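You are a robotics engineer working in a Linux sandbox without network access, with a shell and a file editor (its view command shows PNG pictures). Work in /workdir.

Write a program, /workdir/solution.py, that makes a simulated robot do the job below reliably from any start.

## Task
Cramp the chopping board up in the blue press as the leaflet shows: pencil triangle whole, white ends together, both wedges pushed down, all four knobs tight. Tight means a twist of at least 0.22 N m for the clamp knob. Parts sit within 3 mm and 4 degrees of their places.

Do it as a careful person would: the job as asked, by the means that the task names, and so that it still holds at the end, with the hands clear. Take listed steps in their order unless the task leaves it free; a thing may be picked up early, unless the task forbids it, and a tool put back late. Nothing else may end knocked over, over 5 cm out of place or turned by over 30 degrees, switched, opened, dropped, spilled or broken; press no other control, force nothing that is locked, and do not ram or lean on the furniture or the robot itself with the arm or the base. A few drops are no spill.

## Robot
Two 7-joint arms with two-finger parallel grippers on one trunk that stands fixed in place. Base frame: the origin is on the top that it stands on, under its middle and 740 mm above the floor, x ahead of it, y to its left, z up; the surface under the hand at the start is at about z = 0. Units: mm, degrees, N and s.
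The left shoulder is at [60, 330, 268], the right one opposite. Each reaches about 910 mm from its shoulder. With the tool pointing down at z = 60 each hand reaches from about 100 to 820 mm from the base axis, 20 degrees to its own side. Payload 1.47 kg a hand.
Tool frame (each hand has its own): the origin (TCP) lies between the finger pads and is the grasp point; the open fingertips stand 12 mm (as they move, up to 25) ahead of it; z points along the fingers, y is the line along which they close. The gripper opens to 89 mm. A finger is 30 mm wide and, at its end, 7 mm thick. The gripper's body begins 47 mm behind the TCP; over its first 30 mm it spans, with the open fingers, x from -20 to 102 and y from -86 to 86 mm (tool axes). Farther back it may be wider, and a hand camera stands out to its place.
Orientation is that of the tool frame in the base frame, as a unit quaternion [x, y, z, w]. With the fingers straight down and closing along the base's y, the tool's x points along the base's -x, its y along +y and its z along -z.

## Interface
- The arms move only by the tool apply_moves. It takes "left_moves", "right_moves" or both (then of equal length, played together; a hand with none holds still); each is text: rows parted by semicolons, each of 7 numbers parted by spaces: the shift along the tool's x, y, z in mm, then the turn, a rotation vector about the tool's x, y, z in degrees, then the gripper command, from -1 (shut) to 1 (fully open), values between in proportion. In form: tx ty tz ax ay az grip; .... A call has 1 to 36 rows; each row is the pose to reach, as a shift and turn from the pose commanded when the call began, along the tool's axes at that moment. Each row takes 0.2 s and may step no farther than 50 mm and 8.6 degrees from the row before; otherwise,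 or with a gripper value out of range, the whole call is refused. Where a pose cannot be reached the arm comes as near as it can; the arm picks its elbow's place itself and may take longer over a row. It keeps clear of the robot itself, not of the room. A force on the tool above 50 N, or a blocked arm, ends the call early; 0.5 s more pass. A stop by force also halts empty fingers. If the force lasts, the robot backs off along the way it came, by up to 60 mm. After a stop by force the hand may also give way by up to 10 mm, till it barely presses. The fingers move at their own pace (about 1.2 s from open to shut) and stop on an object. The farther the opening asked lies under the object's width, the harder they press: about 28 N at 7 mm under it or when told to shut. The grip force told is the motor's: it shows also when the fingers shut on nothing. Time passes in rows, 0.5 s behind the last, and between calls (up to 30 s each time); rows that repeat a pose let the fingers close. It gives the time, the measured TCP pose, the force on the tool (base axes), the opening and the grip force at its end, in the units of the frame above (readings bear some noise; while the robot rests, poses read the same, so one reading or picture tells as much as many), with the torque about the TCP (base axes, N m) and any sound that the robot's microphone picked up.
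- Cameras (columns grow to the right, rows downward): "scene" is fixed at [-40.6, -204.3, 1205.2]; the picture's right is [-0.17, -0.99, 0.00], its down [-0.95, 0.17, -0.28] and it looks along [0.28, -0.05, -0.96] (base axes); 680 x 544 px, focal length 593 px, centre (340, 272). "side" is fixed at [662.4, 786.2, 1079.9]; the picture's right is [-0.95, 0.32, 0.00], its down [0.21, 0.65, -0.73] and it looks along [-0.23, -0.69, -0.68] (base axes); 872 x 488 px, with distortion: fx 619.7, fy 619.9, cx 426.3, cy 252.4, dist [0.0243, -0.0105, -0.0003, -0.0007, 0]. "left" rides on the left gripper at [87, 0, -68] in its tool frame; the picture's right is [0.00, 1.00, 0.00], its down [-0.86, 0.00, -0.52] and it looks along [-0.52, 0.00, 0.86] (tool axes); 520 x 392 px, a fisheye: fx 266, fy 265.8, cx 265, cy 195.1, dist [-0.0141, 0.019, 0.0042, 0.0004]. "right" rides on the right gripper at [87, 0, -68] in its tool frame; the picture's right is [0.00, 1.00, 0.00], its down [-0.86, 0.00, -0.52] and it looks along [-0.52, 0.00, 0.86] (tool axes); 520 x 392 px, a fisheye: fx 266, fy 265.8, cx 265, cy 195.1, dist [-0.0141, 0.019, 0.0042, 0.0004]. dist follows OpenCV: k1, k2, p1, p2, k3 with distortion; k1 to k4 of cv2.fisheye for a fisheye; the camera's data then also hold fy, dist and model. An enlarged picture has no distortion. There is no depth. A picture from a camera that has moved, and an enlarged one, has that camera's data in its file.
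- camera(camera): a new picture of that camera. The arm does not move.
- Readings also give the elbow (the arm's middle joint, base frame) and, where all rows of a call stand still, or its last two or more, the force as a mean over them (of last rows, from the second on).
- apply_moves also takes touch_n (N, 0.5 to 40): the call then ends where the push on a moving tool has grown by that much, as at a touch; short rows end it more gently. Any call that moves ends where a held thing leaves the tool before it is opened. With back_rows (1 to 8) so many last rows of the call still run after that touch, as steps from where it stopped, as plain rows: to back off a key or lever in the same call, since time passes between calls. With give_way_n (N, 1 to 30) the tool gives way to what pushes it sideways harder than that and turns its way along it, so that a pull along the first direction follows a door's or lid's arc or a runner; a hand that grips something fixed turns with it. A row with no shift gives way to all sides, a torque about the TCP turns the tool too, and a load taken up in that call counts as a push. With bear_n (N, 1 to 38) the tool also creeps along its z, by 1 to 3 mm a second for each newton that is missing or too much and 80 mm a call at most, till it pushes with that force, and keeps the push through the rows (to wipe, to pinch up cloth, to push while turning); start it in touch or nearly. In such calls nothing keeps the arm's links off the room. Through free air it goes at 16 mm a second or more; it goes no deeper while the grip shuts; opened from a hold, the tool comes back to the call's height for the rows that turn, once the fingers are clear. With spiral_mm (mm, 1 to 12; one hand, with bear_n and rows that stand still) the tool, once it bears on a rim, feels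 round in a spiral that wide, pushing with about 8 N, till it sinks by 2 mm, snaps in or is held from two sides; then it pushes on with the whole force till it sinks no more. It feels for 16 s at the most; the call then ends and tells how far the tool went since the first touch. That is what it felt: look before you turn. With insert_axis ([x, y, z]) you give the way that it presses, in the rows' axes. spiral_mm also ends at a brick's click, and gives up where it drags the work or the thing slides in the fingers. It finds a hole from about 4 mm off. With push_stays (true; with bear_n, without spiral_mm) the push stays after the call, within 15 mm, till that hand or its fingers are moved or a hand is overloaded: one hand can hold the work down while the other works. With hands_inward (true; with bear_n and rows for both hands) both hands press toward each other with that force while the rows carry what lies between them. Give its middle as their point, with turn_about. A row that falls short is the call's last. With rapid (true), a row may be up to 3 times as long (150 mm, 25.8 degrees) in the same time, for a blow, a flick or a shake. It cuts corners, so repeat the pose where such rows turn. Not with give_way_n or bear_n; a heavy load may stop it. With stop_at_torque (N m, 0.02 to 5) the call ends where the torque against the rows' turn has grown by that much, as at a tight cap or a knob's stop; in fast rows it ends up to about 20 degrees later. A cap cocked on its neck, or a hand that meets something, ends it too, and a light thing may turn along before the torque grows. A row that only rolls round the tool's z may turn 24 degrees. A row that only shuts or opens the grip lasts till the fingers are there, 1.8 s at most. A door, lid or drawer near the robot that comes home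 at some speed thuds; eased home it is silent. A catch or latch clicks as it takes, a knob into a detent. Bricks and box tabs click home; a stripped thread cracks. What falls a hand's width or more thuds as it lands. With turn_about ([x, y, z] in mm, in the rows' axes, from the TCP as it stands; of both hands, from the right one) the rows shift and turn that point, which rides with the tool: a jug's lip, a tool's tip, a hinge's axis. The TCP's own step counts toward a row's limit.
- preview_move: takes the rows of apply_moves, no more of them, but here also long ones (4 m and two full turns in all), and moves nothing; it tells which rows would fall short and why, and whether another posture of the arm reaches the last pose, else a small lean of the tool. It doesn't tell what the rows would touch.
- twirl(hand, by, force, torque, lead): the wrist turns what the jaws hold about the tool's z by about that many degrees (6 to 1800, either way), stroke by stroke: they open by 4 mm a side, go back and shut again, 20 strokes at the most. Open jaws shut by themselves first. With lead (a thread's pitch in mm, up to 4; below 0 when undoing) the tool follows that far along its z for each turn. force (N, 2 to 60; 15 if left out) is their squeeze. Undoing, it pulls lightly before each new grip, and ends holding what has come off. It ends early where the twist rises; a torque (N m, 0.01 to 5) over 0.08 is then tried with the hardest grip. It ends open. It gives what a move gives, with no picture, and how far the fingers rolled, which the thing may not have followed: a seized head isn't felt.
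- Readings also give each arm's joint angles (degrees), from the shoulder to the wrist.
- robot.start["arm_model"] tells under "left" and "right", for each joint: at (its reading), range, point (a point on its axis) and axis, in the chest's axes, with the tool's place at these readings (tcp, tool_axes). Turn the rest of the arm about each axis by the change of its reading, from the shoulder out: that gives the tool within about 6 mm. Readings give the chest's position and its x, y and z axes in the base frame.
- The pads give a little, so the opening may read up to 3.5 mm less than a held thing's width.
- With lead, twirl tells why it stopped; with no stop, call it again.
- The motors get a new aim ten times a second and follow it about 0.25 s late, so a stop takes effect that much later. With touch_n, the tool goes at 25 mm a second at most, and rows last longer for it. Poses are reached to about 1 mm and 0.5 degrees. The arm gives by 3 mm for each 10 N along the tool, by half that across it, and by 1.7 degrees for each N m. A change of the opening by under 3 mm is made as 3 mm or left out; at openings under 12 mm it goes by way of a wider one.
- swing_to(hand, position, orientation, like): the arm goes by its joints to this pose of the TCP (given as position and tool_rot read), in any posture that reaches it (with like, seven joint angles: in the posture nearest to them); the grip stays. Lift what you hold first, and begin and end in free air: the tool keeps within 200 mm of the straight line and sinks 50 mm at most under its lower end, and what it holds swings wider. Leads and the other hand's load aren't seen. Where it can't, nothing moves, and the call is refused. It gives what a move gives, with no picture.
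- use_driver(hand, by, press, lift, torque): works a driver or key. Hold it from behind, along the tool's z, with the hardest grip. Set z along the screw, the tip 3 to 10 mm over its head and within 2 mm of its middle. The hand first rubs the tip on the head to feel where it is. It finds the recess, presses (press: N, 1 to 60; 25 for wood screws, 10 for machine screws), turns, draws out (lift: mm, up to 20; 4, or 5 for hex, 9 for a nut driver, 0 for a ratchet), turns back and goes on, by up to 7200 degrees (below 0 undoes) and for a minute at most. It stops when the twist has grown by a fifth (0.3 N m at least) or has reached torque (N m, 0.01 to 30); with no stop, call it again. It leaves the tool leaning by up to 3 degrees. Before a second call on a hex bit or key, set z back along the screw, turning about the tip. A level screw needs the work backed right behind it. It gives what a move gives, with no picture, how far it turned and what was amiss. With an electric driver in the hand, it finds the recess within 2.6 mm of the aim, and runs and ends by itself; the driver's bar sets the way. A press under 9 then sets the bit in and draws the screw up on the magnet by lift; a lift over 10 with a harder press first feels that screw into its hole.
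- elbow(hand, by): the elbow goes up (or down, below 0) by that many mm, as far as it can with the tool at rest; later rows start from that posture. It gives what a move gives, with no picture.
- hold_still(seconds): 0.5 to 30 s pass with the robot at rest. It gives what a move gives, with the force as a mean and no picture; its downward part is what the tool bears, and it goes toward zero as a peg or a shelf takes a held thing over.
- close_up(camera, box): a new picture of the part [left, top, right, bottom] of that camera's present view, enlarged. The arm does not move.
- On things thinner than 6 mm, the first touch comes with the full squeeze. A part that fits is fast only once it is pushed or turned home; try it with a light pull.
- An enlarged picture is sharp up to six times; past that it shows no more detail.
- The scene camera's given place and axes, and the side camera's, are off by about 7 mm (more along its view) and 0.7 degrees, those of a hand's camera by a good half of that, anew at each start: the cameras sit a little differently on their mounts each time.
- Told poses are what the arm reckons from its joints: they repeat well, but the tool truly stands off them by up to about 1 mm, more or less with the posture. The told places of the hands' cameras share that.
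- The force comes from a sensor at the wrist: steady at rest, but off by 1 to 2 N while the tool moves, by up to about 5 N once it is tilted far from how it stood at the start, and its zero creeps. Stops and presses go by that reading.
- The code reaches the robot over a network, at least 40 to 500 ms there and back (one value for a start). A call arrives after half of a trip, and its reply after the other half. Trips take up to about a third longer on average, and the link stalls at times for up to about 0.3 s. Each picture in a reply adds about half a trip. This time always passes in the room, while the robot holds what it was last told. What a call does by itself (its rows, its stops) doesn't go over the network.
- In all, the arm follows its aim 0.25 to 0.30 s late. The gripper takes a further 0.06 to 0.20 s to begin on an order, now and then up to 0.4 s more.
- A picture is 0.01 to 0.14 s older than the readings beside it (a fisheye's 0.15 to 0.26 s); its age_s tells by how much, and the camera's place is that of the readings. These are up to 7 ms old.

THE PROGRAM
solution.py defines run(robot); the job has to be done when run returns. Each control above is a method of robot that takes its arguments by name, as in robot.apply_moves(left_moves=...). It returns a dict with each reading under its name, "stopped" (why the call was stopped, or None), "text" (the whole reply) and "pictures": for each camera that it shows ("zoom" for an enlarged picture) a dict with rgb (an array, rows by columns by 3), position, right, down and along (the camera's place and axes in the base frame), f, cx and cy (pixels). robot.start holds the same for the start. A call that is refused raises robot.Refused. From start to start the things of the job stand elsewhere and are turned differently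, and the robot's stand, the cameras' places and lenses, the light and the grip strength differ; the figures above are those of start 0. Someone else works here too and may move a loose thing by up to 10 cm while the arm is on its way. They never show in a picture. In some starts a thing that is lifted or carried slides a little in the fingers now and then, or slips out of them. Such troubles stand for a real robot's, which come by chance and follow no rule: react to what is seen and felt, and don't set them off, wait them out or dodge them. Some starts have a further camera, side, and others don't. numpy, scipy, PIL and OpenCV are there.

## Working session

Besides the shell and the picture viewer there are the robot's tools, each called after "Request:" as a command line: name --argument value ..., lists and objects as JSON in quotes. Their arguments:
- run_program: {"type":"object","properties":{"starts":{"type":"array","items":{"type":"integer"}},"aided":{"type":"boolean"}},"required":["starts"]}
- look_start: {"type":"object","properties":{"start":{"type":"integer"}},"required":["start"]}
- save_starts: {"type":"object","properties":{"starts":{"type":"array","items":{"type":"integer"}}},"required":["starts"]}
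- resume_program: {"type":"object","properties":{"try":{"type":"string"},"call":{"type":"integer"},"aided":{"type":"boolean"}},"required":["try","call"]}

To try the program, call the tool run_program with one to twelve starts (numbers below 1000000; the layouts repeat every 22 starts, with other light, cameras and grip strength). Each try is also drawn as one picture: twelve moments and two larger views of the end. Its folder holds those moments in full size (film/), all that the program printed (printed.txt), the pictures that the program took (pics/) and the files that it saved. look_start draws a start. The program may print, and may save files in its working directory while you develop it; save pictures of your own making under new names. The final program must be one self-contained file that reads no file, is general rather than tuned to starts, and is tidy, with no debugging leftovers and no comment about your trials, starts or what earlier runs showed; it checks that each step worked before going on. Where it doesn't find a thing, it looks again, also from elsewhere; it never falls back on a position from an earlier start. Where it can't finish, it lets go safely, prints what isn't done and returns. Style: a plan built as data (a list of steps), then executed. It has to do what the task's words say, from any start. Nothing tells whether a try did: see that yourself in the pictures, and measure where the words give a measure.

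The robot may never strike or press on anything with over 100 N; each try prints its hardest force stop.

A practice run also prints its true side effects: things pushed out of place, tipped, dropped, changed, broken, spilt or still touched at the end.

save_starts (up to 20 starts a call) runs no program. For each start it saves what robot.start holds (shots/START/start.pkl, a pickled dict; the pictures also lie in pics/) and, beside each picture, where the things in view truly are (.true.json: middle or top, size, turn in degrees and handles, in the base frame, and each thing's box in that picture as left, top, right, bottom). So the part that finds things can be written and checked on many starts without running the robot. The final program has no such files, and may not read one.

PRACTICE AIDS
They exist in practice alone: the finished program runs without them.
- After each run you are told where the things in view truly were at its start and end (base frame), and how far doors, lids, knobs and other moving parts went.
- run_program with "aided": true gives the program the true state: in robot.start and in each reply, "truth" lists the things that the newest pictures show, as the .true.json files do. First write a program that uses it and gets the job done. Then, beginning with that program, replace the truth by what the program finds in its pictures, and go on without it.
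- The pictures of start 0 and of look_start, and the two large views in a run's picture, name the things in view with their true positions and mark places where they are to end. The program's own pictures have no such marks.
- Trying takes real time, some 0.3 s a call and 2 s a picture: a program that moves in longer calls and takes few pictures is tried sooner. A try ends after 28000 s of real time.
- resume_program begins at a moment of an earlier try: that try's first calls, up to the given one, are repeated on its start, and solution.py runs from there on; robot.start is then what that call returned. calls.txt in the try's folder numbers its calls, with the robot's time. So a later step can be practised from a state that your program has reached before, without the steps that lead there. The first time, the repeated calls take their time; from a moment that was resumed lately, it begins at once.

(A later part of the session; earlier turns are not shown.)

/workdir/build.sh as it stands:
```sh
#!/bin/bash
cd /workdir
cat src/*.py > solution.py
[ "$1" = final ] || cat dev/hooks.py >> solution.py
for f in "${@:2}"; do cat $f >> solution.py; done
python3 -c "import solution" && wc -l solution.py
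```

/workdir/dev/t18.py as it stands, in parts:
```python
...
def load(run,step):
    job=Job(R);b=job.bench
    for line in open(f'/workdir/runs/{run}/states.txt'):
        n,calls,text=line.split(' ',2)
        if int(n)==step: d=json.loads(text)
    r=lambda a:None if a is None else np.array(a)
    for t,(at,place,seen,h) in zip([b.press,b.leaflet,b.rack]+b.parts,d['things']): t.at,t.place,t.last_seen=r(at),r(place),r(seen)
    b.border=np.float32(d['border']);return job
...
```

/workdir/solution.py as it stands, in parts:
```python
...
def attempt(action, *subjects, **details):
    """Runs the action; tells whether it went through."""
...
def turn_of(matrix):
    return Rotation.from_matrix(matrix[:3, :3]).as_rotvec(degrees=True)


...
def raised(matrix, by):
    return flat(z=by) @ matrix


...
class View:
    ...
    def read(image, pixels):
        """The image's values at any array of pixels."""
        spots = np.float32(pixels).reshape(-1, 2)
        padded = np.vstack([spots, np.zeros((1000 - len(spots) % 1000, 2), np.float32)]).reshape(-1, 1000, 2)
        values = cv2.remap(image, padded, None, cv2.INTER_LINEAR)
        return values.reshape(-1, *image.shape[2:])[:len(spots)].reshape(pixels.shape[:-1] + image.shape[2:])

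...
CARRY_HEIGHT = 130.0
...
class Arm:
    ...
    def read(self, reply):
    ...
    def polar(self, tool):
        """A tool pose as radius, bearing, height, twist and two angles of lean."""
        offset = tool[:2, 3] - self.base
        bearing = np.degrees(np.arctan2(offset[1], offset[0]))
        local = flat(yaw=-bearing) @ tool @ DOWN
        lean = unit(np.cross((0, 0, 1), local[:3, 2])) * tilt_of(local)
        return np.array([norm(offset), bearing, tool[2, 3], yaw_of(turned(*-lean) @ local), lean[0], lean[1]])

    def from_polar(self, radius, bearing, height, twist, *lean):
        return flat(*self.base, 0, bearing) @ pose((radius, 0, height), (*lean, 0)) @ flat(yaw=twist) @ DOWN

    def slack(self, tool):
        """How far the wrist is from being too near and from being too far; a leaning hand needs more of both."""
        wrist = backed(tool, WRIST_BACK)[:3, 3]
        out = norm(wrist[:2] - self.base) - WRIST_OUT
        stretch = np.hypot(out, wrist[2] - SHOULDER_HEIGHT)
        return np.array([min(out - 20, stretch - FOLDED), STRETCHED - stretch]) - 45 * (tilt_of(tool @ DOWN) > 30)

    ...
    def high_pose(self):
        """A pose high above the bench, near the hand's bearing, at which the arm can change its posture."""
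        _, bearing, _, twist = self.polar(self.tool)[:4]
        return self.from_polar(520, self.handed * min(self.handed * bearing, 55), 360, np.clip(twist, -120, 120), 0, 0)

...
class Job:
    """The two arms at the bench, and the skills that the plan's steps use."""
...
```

Request:
run_program --starts '[20,21,42,43,44,47,51,52,55,56,58,79]'

```text
start 20: the program ran to its end; ended at 920 s after 438 calls; force stops 0; side effects: none; picture: runs/035_start20/film.png
truly, at the start (base frame, mm): marked stave middle [372.0, -576.0, 10.0], turned -100.0 degrees; marked stave middle [293.0, -41.0, 10.0], turned 84.0 degrees; marked stave middle [255.0, -496.0, 10.0], turned -92.0 degrees; marked stave middle [197.0, 184.0, 10.0], turned -99.0 degrees; marked stave middle [297.0, -683.0, 10.0], turned -87.0 degrees; marked stave middle [205.0, 34.0, 10.0], turned -92.0 degrees; green packing strip middle [475.0, -133.0, 9.0], turned -5.0 degrees; clamping bar middle [427.0, 297.0, 11.0], turned 175.0 degrees; red wedge middle [615.0, 16.0, 30.0], turned 100.0 degrees; green packing strip middle [525.0, -276.0, 9.0], turned 1.0 degrees; clamping bar middle [467.0, -772.0, 11.0], turned -3.0 degrees; red wedge middle [561.0, 47.0, 30.0], turned -146.0 degrees; clamp knob middle [482.0, -449.0, 15.0], turned 64.0 degrees; clamp knob middle [591.0, -518.0, 15.0], turned 133.0 degrees; clamp knob middle [595.0, -648.0, 15.0], turned -66.0 degrees; clamp knob middle [488.0, 123.0, 15.0], turned 108.0 degrees
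truly, at the end (base frame, mm): marked stave middle [315.0, -161.0, 40.0], turned -90.0 degrees; marked stave middle [315.0, -200.0, 40.0], turned -90.0 degrees; marked stave middle [316.0, -241.0, 40.0], turned -90.0 degrees; marked stave middle [315.0, -283.0, 40.0], turned -90.0 degrees; marked stave middle [316.0, -324.0, 40.0], turned -90.0 degrees; marked stave middle [315.0, -363.0, 40.0], turned -90.0 degrees; green packing strip middle [315.0, -136.0, 39.0], turned -90.0 degrees; clamping bar middle [356.0, 110.0, 11.0], turned 171.0 degrees; red wedge middle [281.0, -406.0, 50.0], turned -90.0 degrees; green packing strip middle [315.0, -391.0, 39.0], turned -90.0 degrees; clamping bar middle [391.0, -269.0, 61.0], turned -90.0 degrees; red wedge middle [349.0, -406.0, 51.0], turned 90.0 degrees; clamp knob middle [482.0, -449.0, 15.0], turned 64.0 degrees; clamp knob middle [591.0, -518.0, 15.0], turned 133.0 degrees; clamp knob middle [595.0, -648.0, 15.0], turned -66.0 degrees; clamp knob middle [488.0, 123.0, 15.0], turned 108.0 degrees
the right arm refused a move: it found no way there; nothing moved
the right arm fell short of its aim
the right arm fell short of its aim
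the right arm fell short of its aim
the right arm fell short of its aim
the right arm fell short of its aim
the right arm fell short of its aim
the right arm fell short of its aim
Not done: put on the front bar; see that the wedges are still home; start a knob on its stud; run the knob down; start a knob on its stud; run the knob down; start a knob on its stud; run the knob down; start a knob on its stud; run the knob down; seat a bar's knobs evenly; seat a bar's knobs evenly; tighten a knob; tighten a knob; tighten a knob; tighten a knob; tighten a knob; tighten a knob; tighten a knob; tighten a knob; take the hands away

start 21: the program ran to its end; ended at 1827 s after 907 calls; force stops 0; side effects: none; picture: runs/035_start21/film.png
truly, at the start (base frame, mm): marked stave middle [541.0, -470.0, 10.0], turned -3.0 degrees; marked stave middle [287.0, -9.0, 10.0], turned 89.0 degrees; marked stave middle [406.0, -661.0, 10.0], turned 92.0 degrees; marked stave middle [307.0, 117.0, 10.0], turned -91.0 degrees; marked stave middle [258.0, -553.0, 10.0], turned 77.0 degrees; marked stave middle [315.0, 55.0, 10.0], turned -90.0 degrees; green packing strip middle [494.0, -154.0, 9.0], turned -18.0 degrees; clamping bar middle [343.0, 230.0, 11.0], turned 169.0 degrees; red wedge middle [614.0, 84.0, 30.0], turned -100.0 degrees; green packing strip middle [460.0, -404.0, 9.0], turned 7.0 degrees; clamping bar middle [410.0, -720.0, 11.0], turned 1.0 degrees; red wedge middle [559.0, 88.0, 30.0], turned -57.0 degrees; clamp knob middle [418.0, -836.0, 15.0], turned -75.0 degrees; clamp knob middle [622.0, -574.0, 15.0], turned -107.0 degrees; clamp knob middle [323.0, -850.0, 15.0], turned -82.0 degrees; clamp knob middle [565.0, 30.0,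 15.0], turned -118.0 degrees
truly, at the end (base frame, mm): marked stave middle [315.0, -161.0, 40.0], turned -90.0 degrees; marked stave middle [316.0, -199.0, 40.0], turned -90.0 degrees; marked stave middle [316.0, -240.0, 40.0], turned -90.0 degrees; marked stave middle [316.0, -282.0, 40.0], turned -90.0 degrees; marked stave middle [316.0, -323.0, 40.0], turned -90.0 degrees; marked stave middle [316.0, -362.0, 40.0], turned -90.0 degrees; green packing strip middle [316.0, -136.0, 39.0], turned -90.0 degrees; clamping bar middle [239.0, -270.0, 61.0], turned -90.0 degrees; red wedge middle [280.0, -406.0, 50.0], turned 90.0 degrees; green packing strip middle [316.0, -391.0, 39.0], turned 90.0 degrees; clamping bar middle [389.0, -271.0, 61.0], turned -90.0 degrees; red wedge middle [348.0, -406.0, 48.0], turned 90.0 degrees; clamp knob middle [240.0, -442.0, 87.0], turned 27.0 degrees; clamp knob middle [390.0, -442.0, 87.0], turned -25.0 degrees; clamp knob middle [390.0, -98.0, 87.0], turned 169.0 degrees; clamp knob middle [240.0, -98.0, 87.0], turned 30.0 degrees
the strip slipped out of the fingers
the fingers did not close on the strip as they should
the stave 4 slipped out of the fingers
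the right arm was stopped: stopped in row 2 (right hand): the held thing left the tool; the commanded pose is now the measured one
The board is cramped up.

start 42: the program ran to its end; ended at 1569 s after 817 calls; force stops 0; side effects: none; picture: runs/035_start42/film.png
truly, at the start (base frame, mm): marked stave middle [372.0, -576.0, 10.0], turned -100.0 degrees; marked stave middle [293.0, -41.0, 10.0], turned 84.0 degrees; marked stave middle [255.0, -496.0, 10.0], turned -92.0 degrees; marked stave middle [197.0, 184.0, 10.0], turned -99.0 degrees; marked stave middle [297.0, -683.0, 10.0], turned -87.0 degrees; marked stave middle [205.0, 34.0, 10.0], turned -92.0 degrees; green packing strip middle [475.0, -133.0, 9.0], turned -5.0 degrees; clamping bar middle [427.0, 297.0, 11.0], turned 175.0 degrees; red wedge middle [615.0, 16.0, 30.0], turned 100.0 degrees; green packing strip middle [525.0, -276.0, 9.0], turned 1.0 degrees; clamping bar middle [467.0, -772.0, 11.0], turned -3.0 degrees; red wedge middle [561.0, 47.0, 30.0], turned -146.0 degrees; clamp knob middle [482.0, -449.0, 15.0], turned 64.0 degrees; clamp knob middle [591.0, -518.0, 15.0], turned 133.0 degrees; clamp knob middle [595.0, -648.0, 15.0], turned -66.0 degrees; clamp knob middle [488.0, 123.0, 15.0], turned 108.0 degrees
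truly, at the end (base frame, mm): marked stave middle [315.0, -161.0, 40.0], turned -90.0 degrees; marked stave middle [315.0, -200.0, 40.0], turned -90.0 degrees; marked stave middle [316.0, -240.0, 40.0], turned -90.0 degrees; marked stave middle [316.0, -282.0, 40.0], turned -90.0 degrees; marked stave middle [316.0, -323.0, 40.0], turned -90.0 degrees; marked stave middle [315.0, -362.0, 40.0], turned -90.0 degrees; green packing strip middle [316.0, -136.0, 39.0], turned -90.0 degrees; clamping bar middle [240.0, -269.0, 61.0], turned 90.0 degrees; red wedge middle [282.0, -405.0, 50.0], turned -90.0 degrees; green packing strip middle [315.0, -391.0, 39.0], turned -90.0 degrees; clamping bar middle [391.0, -269.0, 61.0], turned -90.0 degrees; red wedge middle [349.0, -406.0, 49.0], turned 90.0 degrees; clamp knob middle [390.0, -98.0, 87.0], turned -102.0 degrees; clamp knob middle [390.0, -442.0, 87.0], turned -168.0 degrees; clamp knob middle [240.0, -98.0, 87.0], turned 165.0 degrees; clamp knob middle [240.0, -442.0, 87.0], turned 118.0 degrees
The board is cramped up.

start 43: the program ran to its end; ended at 1909 s after 908 calls; force stops 0; side effects: none; picture: runs/035_start43/film.png
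truly, at the start (base frame, mm): marked stave middle [541.0, -470.0, 10.0], turned -3.0 degrees; marked stave middle [287.0, -9.0, 10.0], turned 89.0 degrees; marked stave middle [406.0, -661.0, 10.0], turned 92.0 degrees; marked stave middle [307.0, 117.0, 10.0], turned -91.0 degrees; marked stave middle [258.0, -553.0, 10.0], turned 77.0 degrees; marked stave middle [315.0, 55.0, 10.0], turned -90.0 degrees; green packing strip middle [494.0, -154.0, 9.0], turned -18.0 degrees; clamping bar middle [343.0, 230.0, 11.0], turned 169.0 degrees; red wedge middle [614.0, 84.0, 30.0], turned -100.0 degrees; green packing strip middle [460.0, -404.0, 9.0], turned 7.0 degrees; clamping bar middle [410.0, -720.0, 11.0], turned 1.0 degrees; red wedge middle [559.0, 88.0, 30.0], turned -57.0 degrees; clamp knob middle [418.0, -836.0, 15.0], turned -75.0 degrees; clamp knob middle [622.0, -574.0, 15.0], turned -107.0 degrees; clamp knob middle [323.0, -850.0, 15.0], turned -82.0 degrees; clamp knob middle [565.0, 30.0, 15.0], turned -118.0 degrees
truly, at the end (base frame, mm): marked stave middle [316.0, -161.0, 40.0], turned -90.0 degrees; marked stave middle [316.0, -200.0, 40.0], turned -90.0 degrees; marked stave middle [315.0, -241.0, 40.0], turned -90.0 degrees; marked stave middle [316.0, -283.0, 40.0], turned -90.0 degrees; marked stave middle [316.0, -324.0, 40.0], turned -90.0 degrees; marked stave middle [316.0, -363.0, 40.0], turned -90.0 degrees; green packing strip middle [316.0, -136.0, 39.0], turned -90.0 degrees; clamping bar middle [241.0, -271.0, 61.0], turned -90.0 degrees; red wedge middle [281.0, -406.0, 50.0], turned 90.0 degrees; green packing strip middle [316.0, -391.0, 39.0], turned 90.0 degrees; clamping bar middle [391.0, -271.0, 61.0], turned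 -90.0 degrees; red wedge middle [349.0, -406.0, 50.0], turned 90.0 degrees; clamp knob middle [240.0, -442.0, 87.0], turned 23.0 degrees; clamp knob middle [390.0, -442.0, 87.0], turned -16.0 degrees; clamp knob middle [390.0, -98.0, 87.0], turned 156.0 degrees; clamp knob middle [240.0, -98.0, 87.0], turned 32.0 degrees
the strip does not lie at its place
The board is cramped up.

start 44: the program ran to its end; ended at 1774 s after 890 calls; force stops 0; side effects: none; picture: runs/035_start44/film.png
truly, at the start (base frame, mm): marked stave middle [238.0, -575.0, 10.0], turned 104.0 degrees; marked stave middle [241.0, -19.0, 10.0], turned 86.0 degrees; marked stave middle [214.0, -490.0, 10.0], turned -94.0 degrees; marked stave middle [247.0, 131.0, 10.0], turned -90.0 degrees; marked stave middle [265.0, -664.0, 10.0], turned 93.0 degrees; marked stave middle [259.0, 49.0, 10.0], turned -91.0 degrees; green packing strip middle [437.0, -165.0, 9.0], turned -19.0 degrees; clamping bar middle [297.0, 191.0, 11.0], turned -2.0 degrees; red wedge middle [589.0, 13.0, 30.0], turned 21.0 degrees; green packing strip middle [441.0, -428.0, 9.0], turned 19.0 degrees; clamping bar middle [485.0, -821.0, 11.0], turned -174.0 degrees; red wedge middle [327.0, 264.0, 30.0], turned -160.0 degrees; clamp knob middle [425.0, -747.0, 15.0], turned 9.0 degrees; clamp knob middle [531.0, -565.0, 15.0], turned 93.0 degrees; clamp knob middle [556.0, -679.0, 15.0], turned -150.0 degrees; clamp knob middle [426.0, 126.0, 15.0], turned -119.0 degrees
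truly, at the end (base frame, mm): marked stave middle [265.0, -161.0, 40.0], turned -90.0 degrees; marked stave middle [266.0, -200.0, 40.0], turned -90.0 degrees; marked stave middle [266.0, -241.0, 40.0], turned -90.0 degrees; marked stave middle [265.0, -282.0, 40.0], turned -90.0 degrees; marked stave middle [266.0, -323.0, 40.0], turned -90.0 degrees; marked stave middle [266.0, -362.0, 40.0], turned -90.0 degrees; green packing strip middle [266.0, -391.0, 39.0], turned -90.0 degrees; clamping bar middle [341.0, -269.0, 61.0], turned -90.0 degrees; red wedge middle [299.0, -406.0, 50.0], turned -90.0 degrees; green packing strip middle [265.0, -136.0, 39.0], turned 90.0 degrees; clamping bar middle [191.0, -270.0, 61.0], turned 90.0 degrees; red wedge middle [231.0, -406.0, 51.0], turned 90.0 degrees; clamp knob middle [340.0, -442.0, 87.0], turned 110.0 degrees; clamp knob middle [340.0, -98.0, 87.0], turned -54.0 degrees; clamp knob middle [190.0, -442.0, 87.0], turned -112.0 degrees; clamp knob middle [190.0, -98.0, 87.0], turned 40.0 degrees
the stave 5 slipped out of the fingers
The board is cramped up.

start 47: the program ran to its end; ended at 1747 s after 850 calls; force stops 0; side effects: none; picture: runs/035_start47/film.png
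truly, at the start (base frame, mm): marked stave middle [423.0, -640.0, 10.0], turned 86.0 degrees; marked stave middle [277.0, -33.0, 10.0], turned 96.0 degrees; marked stave middle [260.0, -508.0, 10.0], turned -77.0 degrees; marked stave middle [375.0, 143.0, 10.0], turned -87.0 degrees; marked stave middle [96.0, -622.0, 10.0], turned -91.0 degrees; marked stave middle [230.0, 61.0, 10.0], turned -89.0 degrees; green packing strip middle [461.0, -144.0, 9.0], turned 4.0 degrees; clamping bar middle [366.0, 272.0, 11.0], turned -3.0 degrees; red wedge middle [670.0, -52.0, 30.0], turned -141.0 degrees; green packing strip middle [486.0, -366.0, 9.0], turned 23.0 degrees; clamping bar middle [348.0, -768.0, 11.0], turned -179.0 degrees; red wedge middle [515.0, -211.0, 30.0], turned 13.0 degrees; clamp knob middle [463.0, -564.0, 15.0], turned -107.0 degrees; clamp knob middle [583.0, -628.0, 15.0], turned -166.0 degrees; clamp knob middle [418.0, -829.0, 15.0], turned -118.0 degrees; clamp knob middle [555.0, 153.0, 15.0], turned -13.0 degrees
truly, at the end (base frame, mm): marked stave middle [315.0, -161.0, 40.0], turned -90.0 degrees; marked stave middle [315.0, -200.0, 40.0], turned -90.0 degrees; marked stave middle [315.0, -241.0, 40.0], turned -90.0 degrees; marked stave middle [316.0, -283.0, 40.0], turned -90.0 degrees; marked stave middle [316.0, -324.0, 40.0], turned -90.0 degrees; marked stave middle [315.0, -363.0, 40.0], turned -90.0 degrees; green packing strip middle [317.0, -392.0, 39.0], turned -90.0 degrees; clamping bar middle [240.0, -270.0, 61.0], turned -90.0 degrees; red wedge middle [282.0, -406.0, 51.0], turned 90.0 degrees; green packing strip middle [316.0, -136.0, 39.0], turned 90.0 degrees; clamping bar middle [391.0, -270.0, 61.0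], turned 90.0 degrees; red wedge middle [349.0, -406.0, 51.0], turned -90.0 degrees; clamp knob middle [390.0, -98.0, 87.0], turned 102.0 degrees; clamp knob middle [390.0, -442.0, 87.0], turned -83.0 degrees; clamp knob middle [240.0, -98.0, 87.0], turned 122.0 degrees; clamp knob middle [240.0, -442.0, 87.0], turned -20.0 degrees
the bar slipped out of the fingers
The board is cramped up.

start 51: the program ran to its end; ended at 1902 s after 848 calls; force stops 0; side effects: none; picture: runs/035_start51/film.png
truly, at the start (base frame, mm): marked stave middle [291.0, -579.0, 10.0], turned 85.0 degrees; marked stave middle [221.0, -34.0, 10.0], turned 84.0 degrees; marked stave middle [317.0, -494.0, 10.0], turned -90.0 degrees; marked stave middle [434.0, 140.0, 10.0], turned -76.0 degrees; marked stave middle [293.0, -661.0, 10.0], turned 81.0 degrees; marked stave middle [304.0, 51.0, 10.0], turned -88.0 degrees; green packing strip middle [471.0, -148.0, 9.0], turned 1.0 degrees; clamping bar middle [456.0, 274.0, 11.0], turned -17.0 degrees; red wedge middle [524.0, -240.0, 30.0], turned 137.0 degrees; green packing strip middle [496.0, -426.0, 9.0], turned -15.0 degrees; clamping bar middle [564.0, -812.0, 11.0], turned 154.0 degrees; red wedge middle [527.0, -77.0, 30.0], turned -68.0 degrees; clamp knob middle [453.0, -566.0, 15.0], turned -140.0 degrees; clamp knob middle [609.0, -646.0, 15.0], turned 131.0 degrees; clamp knob middle [538.0, -633.0, 15.0], turned 77.0 degrees; clamp knob middle [518.0, -166.0, 15.0], turned 104.0 degrees
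truly, at the end (base frame, mm): marked stave middle [316.0, -161.0, 40.0], turned -90.0 degrees; marked stave middle [316.0, -200.0, 40.0], turned -90.0 degrees; marked stave middle [316.0, -241.0, 40.0], turned -90.0 degrees; marked stave middle [316.0, -283.0, 40.0], turned -90.0 degrees; marked stave middle [316.0, -324.0, 40.0], turned -90.0 degrees; marked stave middle [316.0, -363.0, 40.0], turned -90.0 degrees; green packing strip middle [316.0, -391.0, 39.0], turned -90.0 degrees; clamping bar middle [241.0, -270.0, 61.0], turned -90.0 degrees; red wedge middle [349.0, -406.0, 51.0], turned 90.0 degrees; green packing strip middle [316.0, -136.0, 39.0], turned -90.0 degrees; clamping bar middle [391.0, -270.0, 61.0], turned 90.0 degrees; red wedge middle [282.0, -406.0, 50.0], turned 90.0 degrees; clamp knob middle [390.0, -98.0, 87.0], turned 67.0 degrees; clamp knob middle [240.0, -442.0, 87.0], turned -148.0 degrees; clamp knob middle [240.0, -98.0, 87.0], turned -64.0 degrees; clamp knob middle [390.0, -442.0, 87.0], turned 143.0 degrees
the stave 2 met something above the rails
The board is cramped up.

start 52: the program ran to its end; ended at 1993 s after 874 calls; force stops 0; side effects: none; picture: runs/035_start52/film.png
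truly, at the start (base frame, mm): marked stave middle [272.0, -607.0, 10.0], turned -86.0 degrees; marked stave middle [263.0, -26.0, 10.0], turned 88.0 degrees; marked stave middle [259.0, -541.0, 10.0], turned -89.0 degrees; marked stave middle [248.0, 122.0, 10.0], turned -90.0 degrees; marked stave middle [371.0, -681.0, 10.0], turned 92.0 degrees; marked stave middle [264.0, 45.0, 10.0], turned -88.0 degrees; green packing strip middle [411.0, -219.0, 9.0], turned -2.0 degrees; clamping bar middle [294.0, 193.0, 11.0], turned 0.0 degrees; red wedge middle [450.0, -73.0, 30.0], turned 41.0 degrees; green packing strip middle [184.0, -491.0, 9.0], turned 93.0 degrees; clamping bar middle [309.0, -754.0, 11.0], turned 3.0 degrees; red wedge middle [508.0, 116.0, 30.0], turned 80.0 degrees; clamp knob middle [435.0, -519.0, 15.0], turned 135.0 degrees; clamp knob middle [455.0, -423.0, 15.0], turned -100.0 degrees; clamp knob middle [494.0, -594.0, 15.0], turned 162.0 degrees; clamp knob middle [291.0, 282.0, 15.0], turned -116.0 degrees
truly, at the end (base frame, mm): marked stave middle [266.0, -161.0, 40.0], turned -90.0 degrees; marked stave middle [266.0, -200.0, 40.0], turned -90.0 degrees; marked stave middle [266.0, -241.0, 40.0], turned -90.0 degrees; marked stave middle [265.0, -283.0, 40.0], turned -90.0 degrees; marked stave middle [266.0, -324.0, 40.0], turned -90.0 degrees; marked stave middle [265.0, -363.0, 40.0], turned -90.0 degrees; green packing strip middle [266.0, -392.0, 39.0], turned -90.0 degrees; clamping bar middle [190.0, -269.0, 61.0], turned 90.0 degrees; red wedge middle [299.0, -406.0, 51.0], turned -90.0 degrees; green packing strip middle [266.0, -136.0, 39.0], turned 90.0 degrees; clamping bar middle [341.0, -271.0, 61.0], turned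 -90.0 degrees; red wedge middle [230.0, -406.0, 51.0], turned -90.0 degrees; clamp knob middle [340.0, -442.0, 87.0], turned -145.0 degrees; clamp knob middle [340.0, -98.0, 87.0], turned 103.0 degrees; clamp knob middle [190.0, -98.0, 87.0], turned 34.0 degrees; clamp knob middle [190.0, -442.0, 87.0], turned -176.0 degrees
a finger met something beside the strip
The board is cramped up.

start 55: the program ran to its end; ended at 1754 s after 888 calls; force stops 0; side effects: none; picture: runs/035_start55/film.png
truly, at the start (base frame, mm): marked stave middle [309.0, -586.0, 10.0], turned -80.0 degrees; marked stave middle [244.0, -36.0, 10.0], turned 82.0 degrees; marked stave middle [206.0, -501.0, 10.0], turned -85.0 degrees; marked stave middle [256.0, 126.0, 10.0], turned -92.0 degrees; marked stave middle [156.0, -696.0, 10.0], turned 74.0 degrees; marked stave middle [273.0, 46.0, 10.0], turned -91.0 degrees; green packing strip middle [409.0, -203.0, 9.0], turned -1.0 degrees; clamping bar middle [376.0, 195.0, 11.0], turned 1.0 degrees; red wedge middle [574.0, 106.0, 30.0], turned -10.0 degrees; green packing strip middle [460.0, -259.0, 9.0], turned 178.0 degrees; clamping bar middle [509.0, -773.0, 11.0], turned -176.0 degrees; red wedge middle [361.0, 302.0, 30.0], turned -140.0 degrees; clamp knob middle [440.0, -495.0, 15.0], turned -114.0 degrees; clamp knob middle [405.0, -399.0, 15.0], turned 99.0 degrees; clamp knob middle [526.0, -492.0, 15.0], turned 29.0 degrees; clamp knob middle [425.0, 139.0, 15.0], turned 64.0 degrees
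truly, at the end (base frame, mm): marked stave middle [265.0, -161.0, 40.0], turned -90.0 degrees; marked stave middle [265.0, -200.0, 40.0], turned -90.0 degrees; marked stave middle [266.0, -241.0, 40.0], turned -90.0 degrees; marked stave middle [266.0, -283.0, 40.0], turned -90.0 degrees; marked stave middle [266.0, -324.0, 40.0], turned -90.0 degrees; marked stave middle [266.0, -363.0, 40.0], turned -90.0 degrees; green packing strip middle [265.0, -391.0, 39.0], turned -90.0 degrees; clamping bar middle [341.0, -269.0, 61.0], turned -90.0 degrees; red wedge middle [299.0, -406.0, 51.0], turned -90.0 degrees; green packing strip middle [265.0, -136.0, 39.0], turned 90.0 degrees; clamping bar middle [190.0, -269.0, 61.0], turned 90.0 degrees; red wedge middle [231.0, -406.0, 51.0], turned 90.0 degrees; clamp knob middle [340.0, -442.0, 87.0], turned -34.0 degrees; clamp knob middle [340.0, -98.0, 87.0], turned -58.0 degrees; clamp knob middle [190.0, -98.0, 87.0], turned -116.0 degrees; clamp knob middle [190.0, -442.0, 87.0], turned 13.0 degrees
The board is cramped up.

start 56: the program ran to its end; ended at 1953 s after 907 calls; force stops 0; side effects: none; picture: runs/035_start56/film.png
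truly, at the start (base frame, mm): marked stave middle [489.0, -845.0, 10.0], turned -121.0 degrees; marked stave middle [286.0, -8.0, 10.0], turned 91.0 degrees; marked stave middle [204.0, -504.0, 10.0], turned -118.0 degrees; marked stave middle [234.0, 117.0, 10.0], turned -89.0 degrees; marked stave middle [298.0, -655.0, 10.0], turned 83.0 degrees; marked stave middle [315.0, 55.0, 10.0], turned -90.0 degrees; green packing strip middle [413.0, -65.0, 9.0], turned 88.0 degrees; clamping bar middle [264.0, 206.0, 11.0], turned 5.0 degrees; red wedge middle [500.0, 290.0, 30.0], turned 98.0 degrees; green packing strip middle [450.0, -539.0, 9.0], turned -9.0 degrees; clamping bar middle [328.0, -723.0, 11.0], turned 179.0 degrees; red wedge middle [575.0, 138.0, 30.0], turned 91.0 degrees; clamp knob middle [676.0, -509.0, 15.0], turned -61.0 degrees; clamp knob middle [565.0, -510.0, 15.0], turned -16.0 degrees; clamp knob middle [461.0, -383.0, 15.0], turned -101.0 degrees; clamp knob middle [495.0, 145.0, 15.0], turned 28.0 degrees
truly, at the end (base frame, mm): marked stave middle [315.0, -161.0, 40.0], turned -90.0 degrees; marked stave middle [316.0, -200.0, 40.0], turned -90.0 degrees; marked stave middle [315.0, -241.0, 40.0], turned -90.0 degrees; marked stave middle [316.0, -283.0, 40.0], turned -90.0 degrees; marked stave middle [316.0, -324.0, 40.0], turned -90.0 degrees; marked stave middle [316.0, -363.0, 40.0], turned -90.0 degrees; green packing strip middle [315.0, -391.0, 39.0], turned 90.0 degrees; clamping bar middle [240.0, -270.0, 61.0], turned 90.0 degrees; red wedge middle [280.0, -406.0, 51.0], turned -90.0 degrees; green packing strip middle [315.0, -136.0, 39.0], turned 90.0 degrees; clamping bar middle [390.0, -271.0, 61.0], turned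 90.0 degrees; red wedge middle [347.0, -406.0, 50.0], turned -90.0 degrees; clamp knob middle [240.0, -98.0, 87.0], turned 148.0 degrees; clamp knob middle [390.0, -442.0, 87.0], turned 46.0 degrees; clamp knob middle [390.0, -98.0, 87.0], turned 91.0 degrees; clamp knob middle [240.0, -442.0, 87.0], turned 26.0 degrees
The board is cramped up.

start 58: the program ran to its end; ended at 1826 s after 836 calls; force stops 0; side effects: none; picture: runs/035_start58/film.png
truly, at the start (base frame, mm): marked stave middle [303.0, -542.0, 10.0], turned -93.0 degrees; marked stave middle [299.0, 13.0, 10.0], turned 90.0 degrees; marked stave middle [332.0, -480.0, 10.0], turned -91.0 degrees; marked stave middle [241.0, 215.0, 10.0], turned -88.0 degrees; marked stave middle [182.0, -604.0, 10.0], turned 92.0 degrees; marked stave middle [277.0, 115.0, 10.0], turned -103.0 degrees; green packing strip middle [495.0, -99.0, 9.0], turned 7.0 degrees; clamping bar middle [437.0, 320.0, 11.0], turned -4.0 degrees; red wedge middle [504.0, 255.0, 30.0], turned 98.0 degrees; green packing strip middle [560.0, -558.0, 9.0], turned 140.0 degrees; clamping bar middle [389.0, -683.0, 11.0], turned 0.0 degrees; red wedge middle [589.0, 88.0, 30.0], turned -95.0 degrees; clamp knob middle [482.0, -270.0, 15.0], turned 51.0 degrees; clamp knob middle [454.0, -385.0, 15.0], turned 94.0 degrees; clamp knob middle [236.0, -750.0, 15.0], turned -56.0 degrees; clamp knob middle [521.0, 182.0, 15.0], turned -102.0 degrees
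truly, at the end (base frame, mm): marked stave middle [315.0, -111.0, 40.0], turned -90.0 degrees; marked stave middle [315.0, -150.0, 40.0], turned -90.0 degrees; marked stave middle [315.0, -191.0, 40.0], turned -90.0 degrees; marked stave middle [316.0, -233.0, 40.0], turned -90.0 degrees; marked stave middle [316.0, -274.0, 40.0], turned -90.0 degrees; marked stave middle [316.0, -313.0, 40.0], turned -90.0 degrees; green packing strip middle [315.0, -86.0, 39.0], turned -90.0 degrees; clamping bar middle [241.0, -220.0, 61.0], turned -90.0 degrees; red wedge middle [281.0, -356.0, 51.0], turned -90.0 degrees; green packing strip middle [315.0, -342.0, 39.0], turned 90.0 degrees; clamping bar middle [391.0, -219.0, 61.0], turned -90.0 degrees; red wedge middle [349.0, -356.0, 51.0], turned 90.0 degrees; clamp knob middle [390.0, -392.0, 87.0], turned 93.0 degrees; clamp knob middle [390.0, -48.0, 87.0], turned -75.0 degrees; clamp knob middle [240.0, -48.0, 87.0], turned -149.0 degrees; clamp knob middle [240.0, -392.0, 87.0], turned -86.0 degrees
the strip slipped out of the fingers
The board is cramped up.

start 79: the program ran to its end; ended at 1764 s after 846 calls; force stops 0; side effects: none; picture: runs/035_start79/film.png
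truly, at the start (base frame, mm): marked stave middle [243.0, -596.0, 10.0], turned -79.0 degrees; marked stave middle [217.0, -39.0, 10.0], turned 108.0 degrees; marked stave middle [246.0, -491.0, 10.0], turned -93.0 degrees; marked stave middle [333.0, 122.0, 10.0], turned -90.0 degrees; marked stave middle [391.0, -676.0, 10.0], turned 86.0 degrees; marked stave middle [315.0, 55.0, 10.0], turned -90.0 degrees; green packing strip middle [543.0, -235.0, 9.0], turned -2.0 degrees; clamping bar middle [392.0, 191.0, 11.0], turned 1.0 degrees; red wedge middle [507.0, -71.0, 30.0], turned 22.0 degrees; green packing strip middle [477.0, -416.0, 9.0], turned -18.0 degrees; clamping bar middle [339.0, -742.0, 11.0], turned 2.0 degrees; red wedge middle [430.0, -12.0, 30.0], turned 28.0 degrees; clamp knob middle [433.0, -812.0, 15.0], turned 100.0 degrees; clamp knob middle [397.0, -595.0, 15.0], turned -95.0 degrees; clamp knob middle [500.0, -576.0, 15.0], turned 81.0 degrees; clamp knob middle [226.0, 259.0, 15.0], turned 51.0 degrees
truly, at the end (base frame, mm): marked stave middle [316.0, -161.0, 40.0], turned -90.0 degrees; marked stave middle [315.0, -200.0, 40.0], turned -90.0 degrees; marked stave middle [316.0, -241.0, 40.0], turned -90.0 degrees; marked stave middle [315.0, -283.0, 40.0], turned -90.0 degrees; marked stave middle [316.0, -324.0, 40.0], turned -90.0 degrees; marked stave middle [315.0, -363.0, 40.0], turned -90.0 degrees; green packing strip middle [317.0, -392.0, 39.0], turned -90.0 degrees; clamping bar middle [240.0, -269.0, 61.0], turned -90.0 degrees; red wedge middle [281.0, -406.0, 51.0], turned -90.0 degrees; green packing strip middle [315.0, -136.0, 39.0], turned 90.0 degrees; clamping bar middle [391.0, -269.0, 61.0], turned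 -90.0 degrees; red wedge middle [348.0, -406.0, 51.0], turned -90.0 degrees; clamp knob middle [240.0, -98.0, 87.0], turned -20.0 degrees; clamp knob middle [390.0, -98.0, 87.0], turned 125.0 degrees; clamp knob middle [390.0, -442.0, 87.0], turned -180.0 degrees; clamp knob middle [240.0, -442.0, 87.0], turned -176.0 degrees
a finger met something beside the strip
the strip slipped out of the fingers
the right arm fell short of its aim
the right arm fell short of its aim
the right arm fell short of its aim
The board is cramped up.
```

```bash
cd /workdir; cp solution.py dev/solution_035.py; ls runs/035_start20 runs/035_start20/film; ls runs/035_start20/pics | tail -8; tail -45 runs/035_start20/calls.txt
```

```text
runs/035_start20:
calls.txt
film
film.png
pics
printed.txt
solution.py

runs/035_start20/film:
00_0s.png
01_42s.png
02_70s.png
03_109s.png
04_168s.png
05_237s.png
06_293s.png
07_408s.png
08_508s.png
09_696s.png
10_821s.png
11_920s.png
396_right.json
396_right.png
418_right.json
418_right.png
432_right.json
432_right.png
434_right.json
434_right.png
393 835.1 s apply_moves
394 836.4 s elbow
395 837.5 s elbow
396 841.1 s apply_moves
397 842.4 s elbow
398 846.2 s apply_moves
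399 847.4 s elbow
400 849.6 s apply_moves
401 851.3 s elbow
402 852.5 s apply_moves
403 853.6 s elbow
404 855.3 s apply_moves
405 856.7 s elbow
406 857.8 s elbow
407 859.0 s apply_moves
408 860.2 s elbow
409 861.8 s apply_moves
410 863.2 s elbow
411 864.3 s elbow
412 865.6 s apply_moves
413 866.7 s elbow
414 868.3 s apply_moves
415 869.6 s elbow
416 870.9 s elbow
417 872.2 s apply_moves
418 873.4 s elbow
419 874.8 s apply_moves
420 876.0 s elbow
421 877.2 s elbow
422 878.4 s apply_moves
423 879.5 s elbow
424 881.0 s apply_moves
425 882.2 s elbow
426 883.4 s elbow
427 884.6 s apply_moves
428 889.8 s apply_moves
429 895.0 s apply_moves
430 900.2 s apply_moves
431 904.9 s apply_moves
432 906.3 s apply_moves
433 908.4 s apply_moves
434 909.7 s elbow
435 915.0 s apply_moves
436 917.8 s apply_moves
437 920.0 s elbow
```

View /workdir/runs/035_start20/film.png

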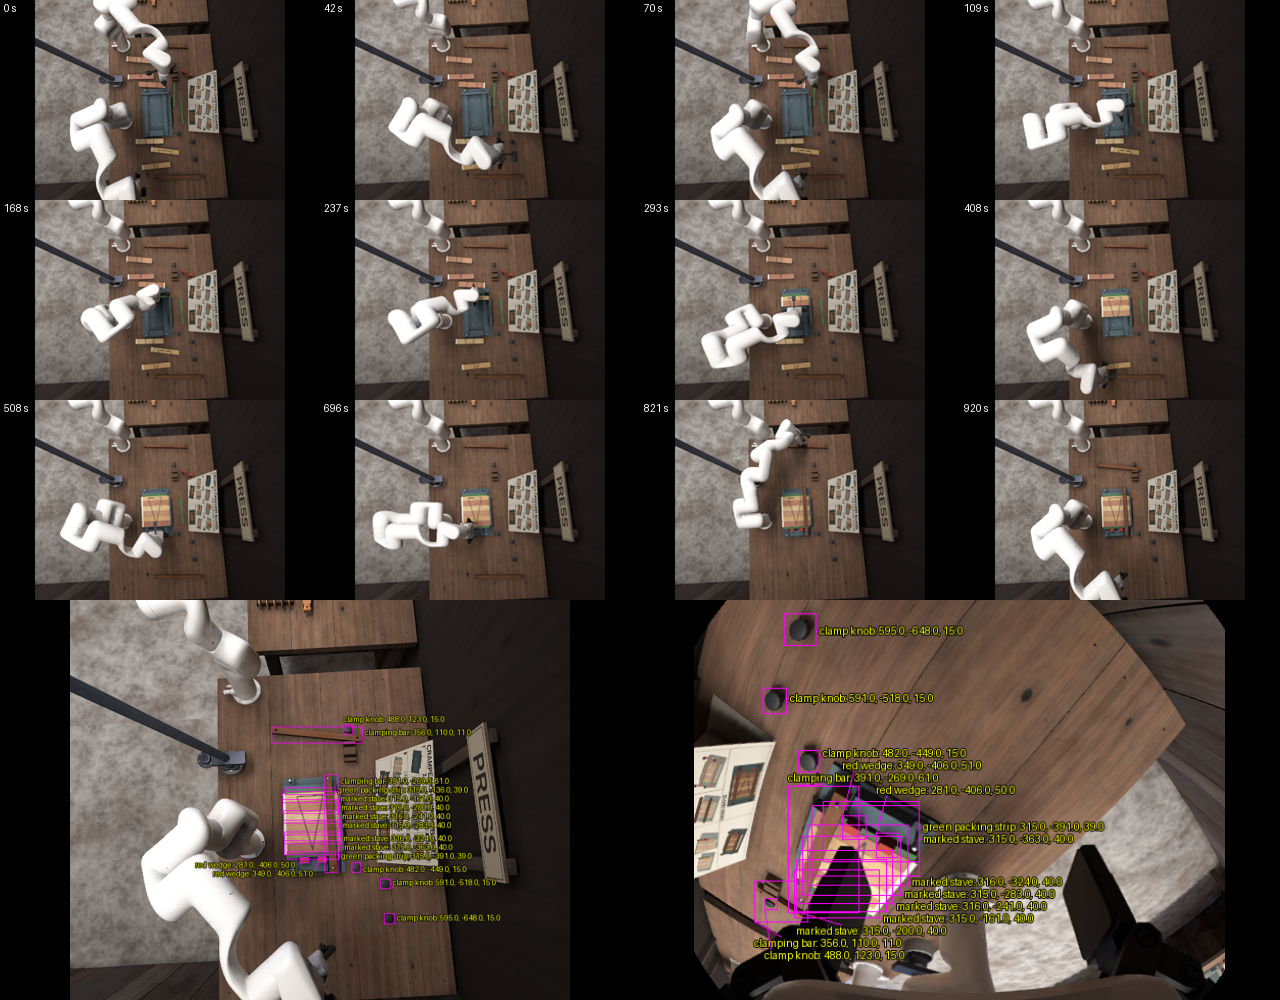

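```bash
cd /workdir; sed -n 368,400p runs/035_start20/calls.txt; head -3 runs/035_start20/calls.txt; ls runs/035_start20/pics | tail -14; cat resume.sh; for f in runs/035_start20/pics/{39,41,43}*_right.json; do echo $f; python3 -c "
import json,sys; d=json.load(open('$f')); print({k:d[k] for k in ('position','along')})"; done
```

```text
368 771.0 s apply_moves
369 776.4 s apply_moves
370 776.7 s camera
371 779.3 s apply_moves
372 780.3 s apply_moves
373 783.0 s apply_moves
374 784.6 s apply_moves
375 786.0 s apply_moves
376 791.3 s apply_moves
377 793.1 s apply_moves
378 796.0 s apply_moves
379 800.2 s apply_moves
380 803.5 s apply_moves
381 804.7 s apply_moves
382 806.7 s apply_moves
383 810.8 s apply_moves
384 811.1 s camera
385 816.1 s apply_moves
386 816.4 s camera
387 821.0 s apply_moves
388 822.1 s apply_moves
389 824.9 s apply_moves
390 826.5 s apply_moves
391 827.9 s apply_moves
392 833.3 s apply_moves
393 835.1 s apply_moves
394 836.4 s elbow
395 837.5 s elbow
396 841.1 s apply_moves
397 842.4 s elbow
398 846.2 s apply_moves
399 847.4 s elbow
400 849.6 s apply_moves
1 4.7 s apply_moves
2 9.9 s apply_moves
3 12.6 s apply_moves
336_right.json
336_right.png
346_right.json
346_right.png
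377_right.json
377_right.png
396_right.json
396_right.png
418_right.json
418_right.png
432_right.json
432_right.png
434_right.json
434_right.png
#!/bin/bash
# resume.sh RUNDIR STEP [extra files]
cd /workdir
python3 - "$1" "$2" <<'P'
import sys,glob,os
run,step=sys.argv[1],int(sys.argv[2])
f=glob.glob(f'runs/{run}/**/states.txt',recursive=True)[0]
for line in open(f):
    n,calls,text=line.split(' ',2)
    if int(n)==step:
        open('dev/_resume.py','w').write(f"\n_S['state']={text.strip()!r}\n_S['calls']={calls}\nPLAN=PLAN[{step+int(os.environ.get('SHIFT',0))}:]\n")
        print('resume',run,'call',calls)
P
./build.sh dev dev/_resume.py "${@:3}"
runs/035_start20/pics/396_right.json
{'position': [281.9, -407.6, 259.4], 'along': [0.0028, -0.1976, -0.9802]}
runs/035_start20/pics/418_right.json
{'position': [468.7, -774.5, 359.3], 'along': [-0.1966, 0.008, -0.9804]}
runs/035_start20/pics/432_right.json
{'position': [391.3, -270.8, 303.9], 'along': [-0.1916, -0.003, -0.9814]}
runs/035_start20/pics/434_right.json
{'position': [426.8, 295.1, 361.5], 'along': [-0.0166, -0.1903, -0.9816]}
```

View /workdir/runs/035_start20/film/10_821s.png

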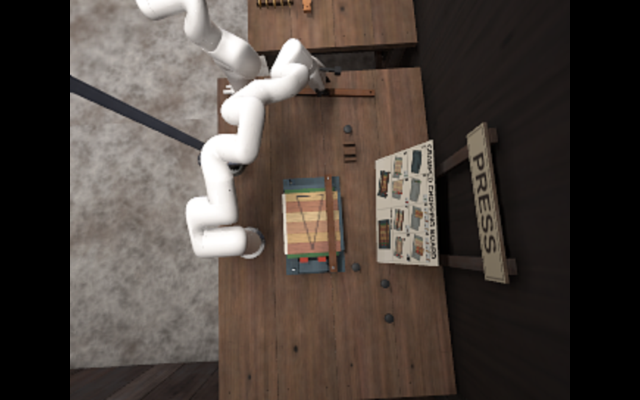

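```bash
cd /workdir; cat src/*.py > solution.py; cat >> solution.py <<'E'

np.set_printoptions(precision=1, suppress=True, linewidth=200)
def run(robot):
    job = Job(robot); arm = job.arm
    def st(tag): print(tag, 'polar', arm.polar(arm.tool), 'q', arm.joints, 'elbow', arm.elbow, 'w', arm.width, 'slack', arm.slack(arm.tool))
    st('start'); print(robot.start['text'][:900])
    arm.opening = 0
    def prev(tag, goal):
        w = inv(arm.tool) @ goal
        r = robot.preview_move(right_moves=' '.join(f'{v:.2f}' for v in (*w[:3,3], *turn_of(w), -1)))
        print(tag, r['text'][:500])
    prev('high', arm.high_pose()); print(arm.polar(arm.high_pose()))
    prev('up', raised(arm.tool, 100))
    r = robot.elbow(hand='right', by=250); arm.read(r); st('elbow'); print(r['text'][:300])
E
echo ok
```

```text
ok
```

Request:
resume_program --try "035_start20" --call 394

```text
start 20: the program ran to its end; ended at 838 s after 3 calls; force stops 0; side effects: pp caul0 is still touched; picture: runs/036_start20/film.png
truly, at the start (base frame, mm): marked stave middle [372.0, -576.0, 10.0], turned -100.0 degrees; marked stave middle [293.0, -41.0, 10.0], turned 84.0 degrees; marked stave middle [255.0, -496.0, 10.0], turned -92.0 degrees; marked stave middle [197.0, 184.0, 10.0], turned -99.0 degrees; marked stave middle [297.0, -683.0, 10.0], turned -87.0 degrees; marked stave middle [205.0, 34.0, 10.0], turned -92.0 degrees; green packing strip middle [475.0, -133.0, 9.0], turned -5.0 degrees; clamping bar middle [427.0, 297.0, 11.0], turned 175.0 degrees; red wedge middle [615.0, 16.0, 30.0], turned 100.0 degrees; green packing strip middle [525.0, -276.0, 9.0], turned 1.0 degrees; clamping bar middle [467.0, -772.0, 11.0], turned -3.0 degrees;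 red wedge middle [561.0, 47.0, 30.0], turned -146.0 degrees; clamp knob middle [482.0, -449.0, 15.0], turned 64.0 degrees; clamp knob middle [591.0, -518.0, 15.0], turned 133.0 degrees; clamp knob middle [595.0, -648.0, 15.0], turned -66.0 degrees; clamp knob middle [488.0, 123.0, 15.0], turned 108.0 degrees
truly, at the end (base frame, mm): marked stave middle [315.0, -161.0, 40.0], turned -90.0 degrees; marked stave middle [315.0, -200.0, 40.0], turned -90.0 degrees; marked stave middle [316.0, -241.0, 40.0], turned -90.0 degrees; marked stave middle [315.0, -283.0, 40.0], turned -90.0 degrees; marked stave middle [316.0, -324.0, 40.0], turned -90.0 degrees; marked stave middle [315.0, -363.0, 40.0], turned -90.0 degrees; green packing strip middle [315.0, -136.0, 39.0], turned -90.0 degrees; clamping bar middle [240.0, -270.0, 103.0], turned 89.0 degrees; red wedge middle [281.0, -406.0, 50.0], turned -90.0 degrees; green packing strip middle [315.0, -391.0, 39.0], turned -90.0 degrees; clamping bar middle [391.0, -269.0, 61.0], turned -90.0 degrees; red wedge middle [349.0, -406.0, 51.0], turned 90.0 degrees; clamp knob middle [482.0, -449.0, 15.0], turned 64.0 degrees; clamp knob middle [591.0, -518.0, 15.0], turned 133.0 degrees; clamp knob middle [595.0, -648.0, 15.0], turned -66.0 degrees; clamp knob middle [488.0, 123.0, 15.0], turned 108.0 degrees
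start polar [ 193.5   21.2  125.6 -111.8  -23.3    9.3] q [ 175.3   53.  -129.1  166.5   17.5   68.1  109.3] elbow [-149.8 -272.   471. ] w 28.1 slack [ 61.7 448.3]
time: 836.4
left_position: [-49.1, 736.1, 360.1]
left_tool_rot: [0.608, 0.794, 0.002, -0.002]
left_force: [0.2, -0.5, 0.8]
left_moment: [0.04, 0.03, -0.02]
left_gripper_width: 88.9
left_grasp_force: 0.0
left_joint angles: [-57.5, -15.4, -40.6, 107.0, -10.1, 84.6, 9.0]
left_elbow: [9.9, 315.2, 561.1]
right_position: [240.4, -259.9, 125.6]
right_tool_rot: [-0.687, 0.694, -0.153, -0.154]
right_force: [0.5, 0.8, -1.6]
right_moment: [-0.11, 0.02, -0.06]
right_gripper_width: 28.1
right_grasp_force: 27.8
right_joint angles: [175.3, 53.0, -129.1, 166.5, 17.5, 68.1, 109.3]
right_elbow: [-149.8, -272.0, 471.0]
right hand out of reach, approached as far as the arm can: row 1
chest position: [-0.0, -0.1, 268.2]
chest axes: [[1.0, 0.0, 0.0], [0.0, 1.0, 0.0], [0.0, 0.0, 1.0]]
high every row is in reach
[ 520.    21.2  360.  -111.8    0.     0. ]
up every row is in reach
elbow polar [ 193.5   21.2  125.8 -111.8  -23.3    9.3] q [ 175.2   53.1 -129.   166.4   17.6   68.1  109.2] elbow [-149.9 -271.9  470. ] w 28.1 slack [ 61.8 448.2]
time: 838.0
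left_position: [-49.1, 736.1, 360.1]
left_tool_rot: [0.608, 0.794, 0.002, -0.002]
left_force: [0.3, -0.5, 0.8]
left_moment: [0.04, 0.03, -0.02]
left_gripper_width: 88.9
left_grasp_force: 0.1
left_joint angles: [-57.5, -15.5, -40.6, 107.1, -10.1, 84.6, 9.0]
left_elbow: [9.9, 315.2, 561.1]
```

```bash
cd /workdir; python3 - <<'E'
import pickle
s=pickle.load(open('shots/0/start.pkl','rb'))
for j in s['arm_model']['right']['joints'] if 'joints' in s['arm_model']['right'] else s['arm_model']['right']: print(j)
E
cat src/*.py > solution.py; cat >> solution.py <<'E'

np.set_printoptions(precision=1, suppress=True, linewidth=200)
def run(robot):
    job = Job(robot); arm = job.arm
    def st(tag): print(tag, 'polar', arm.polar(arm.tool), 'q', arm.joints, 'elbow', arm.elbow, 'w', arm.width)
    arm.opening = 0
    arm.room = lambda *a, **k: 16
    st('start')
    high = arm.high_pose()
    attempt(arm.go_round, high, CARRY_HEIGHT); st('high')
    ok = attempt(arm.unwind, high); st(f'unwind {ok}')
    for radius, bearing, height in ((480, 21, 360), (450, 21, 360), (420, 21, 360), (480, -10, 360), (520, -10, 360), (480, -40, 400)):
        if ok: break
        high = arm.from_polar(radius, bearing, height, -111, 0, 0)
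        attempt(arm.go_round, high, CARRY_HEIGHT); st(f'at {radius} {bearing}')
        ok = attempt(arm.unwind, high); st(f'unwind {ok}')
E
```

```text
at
range
point
axis
slides
tcp
tool_axes
```

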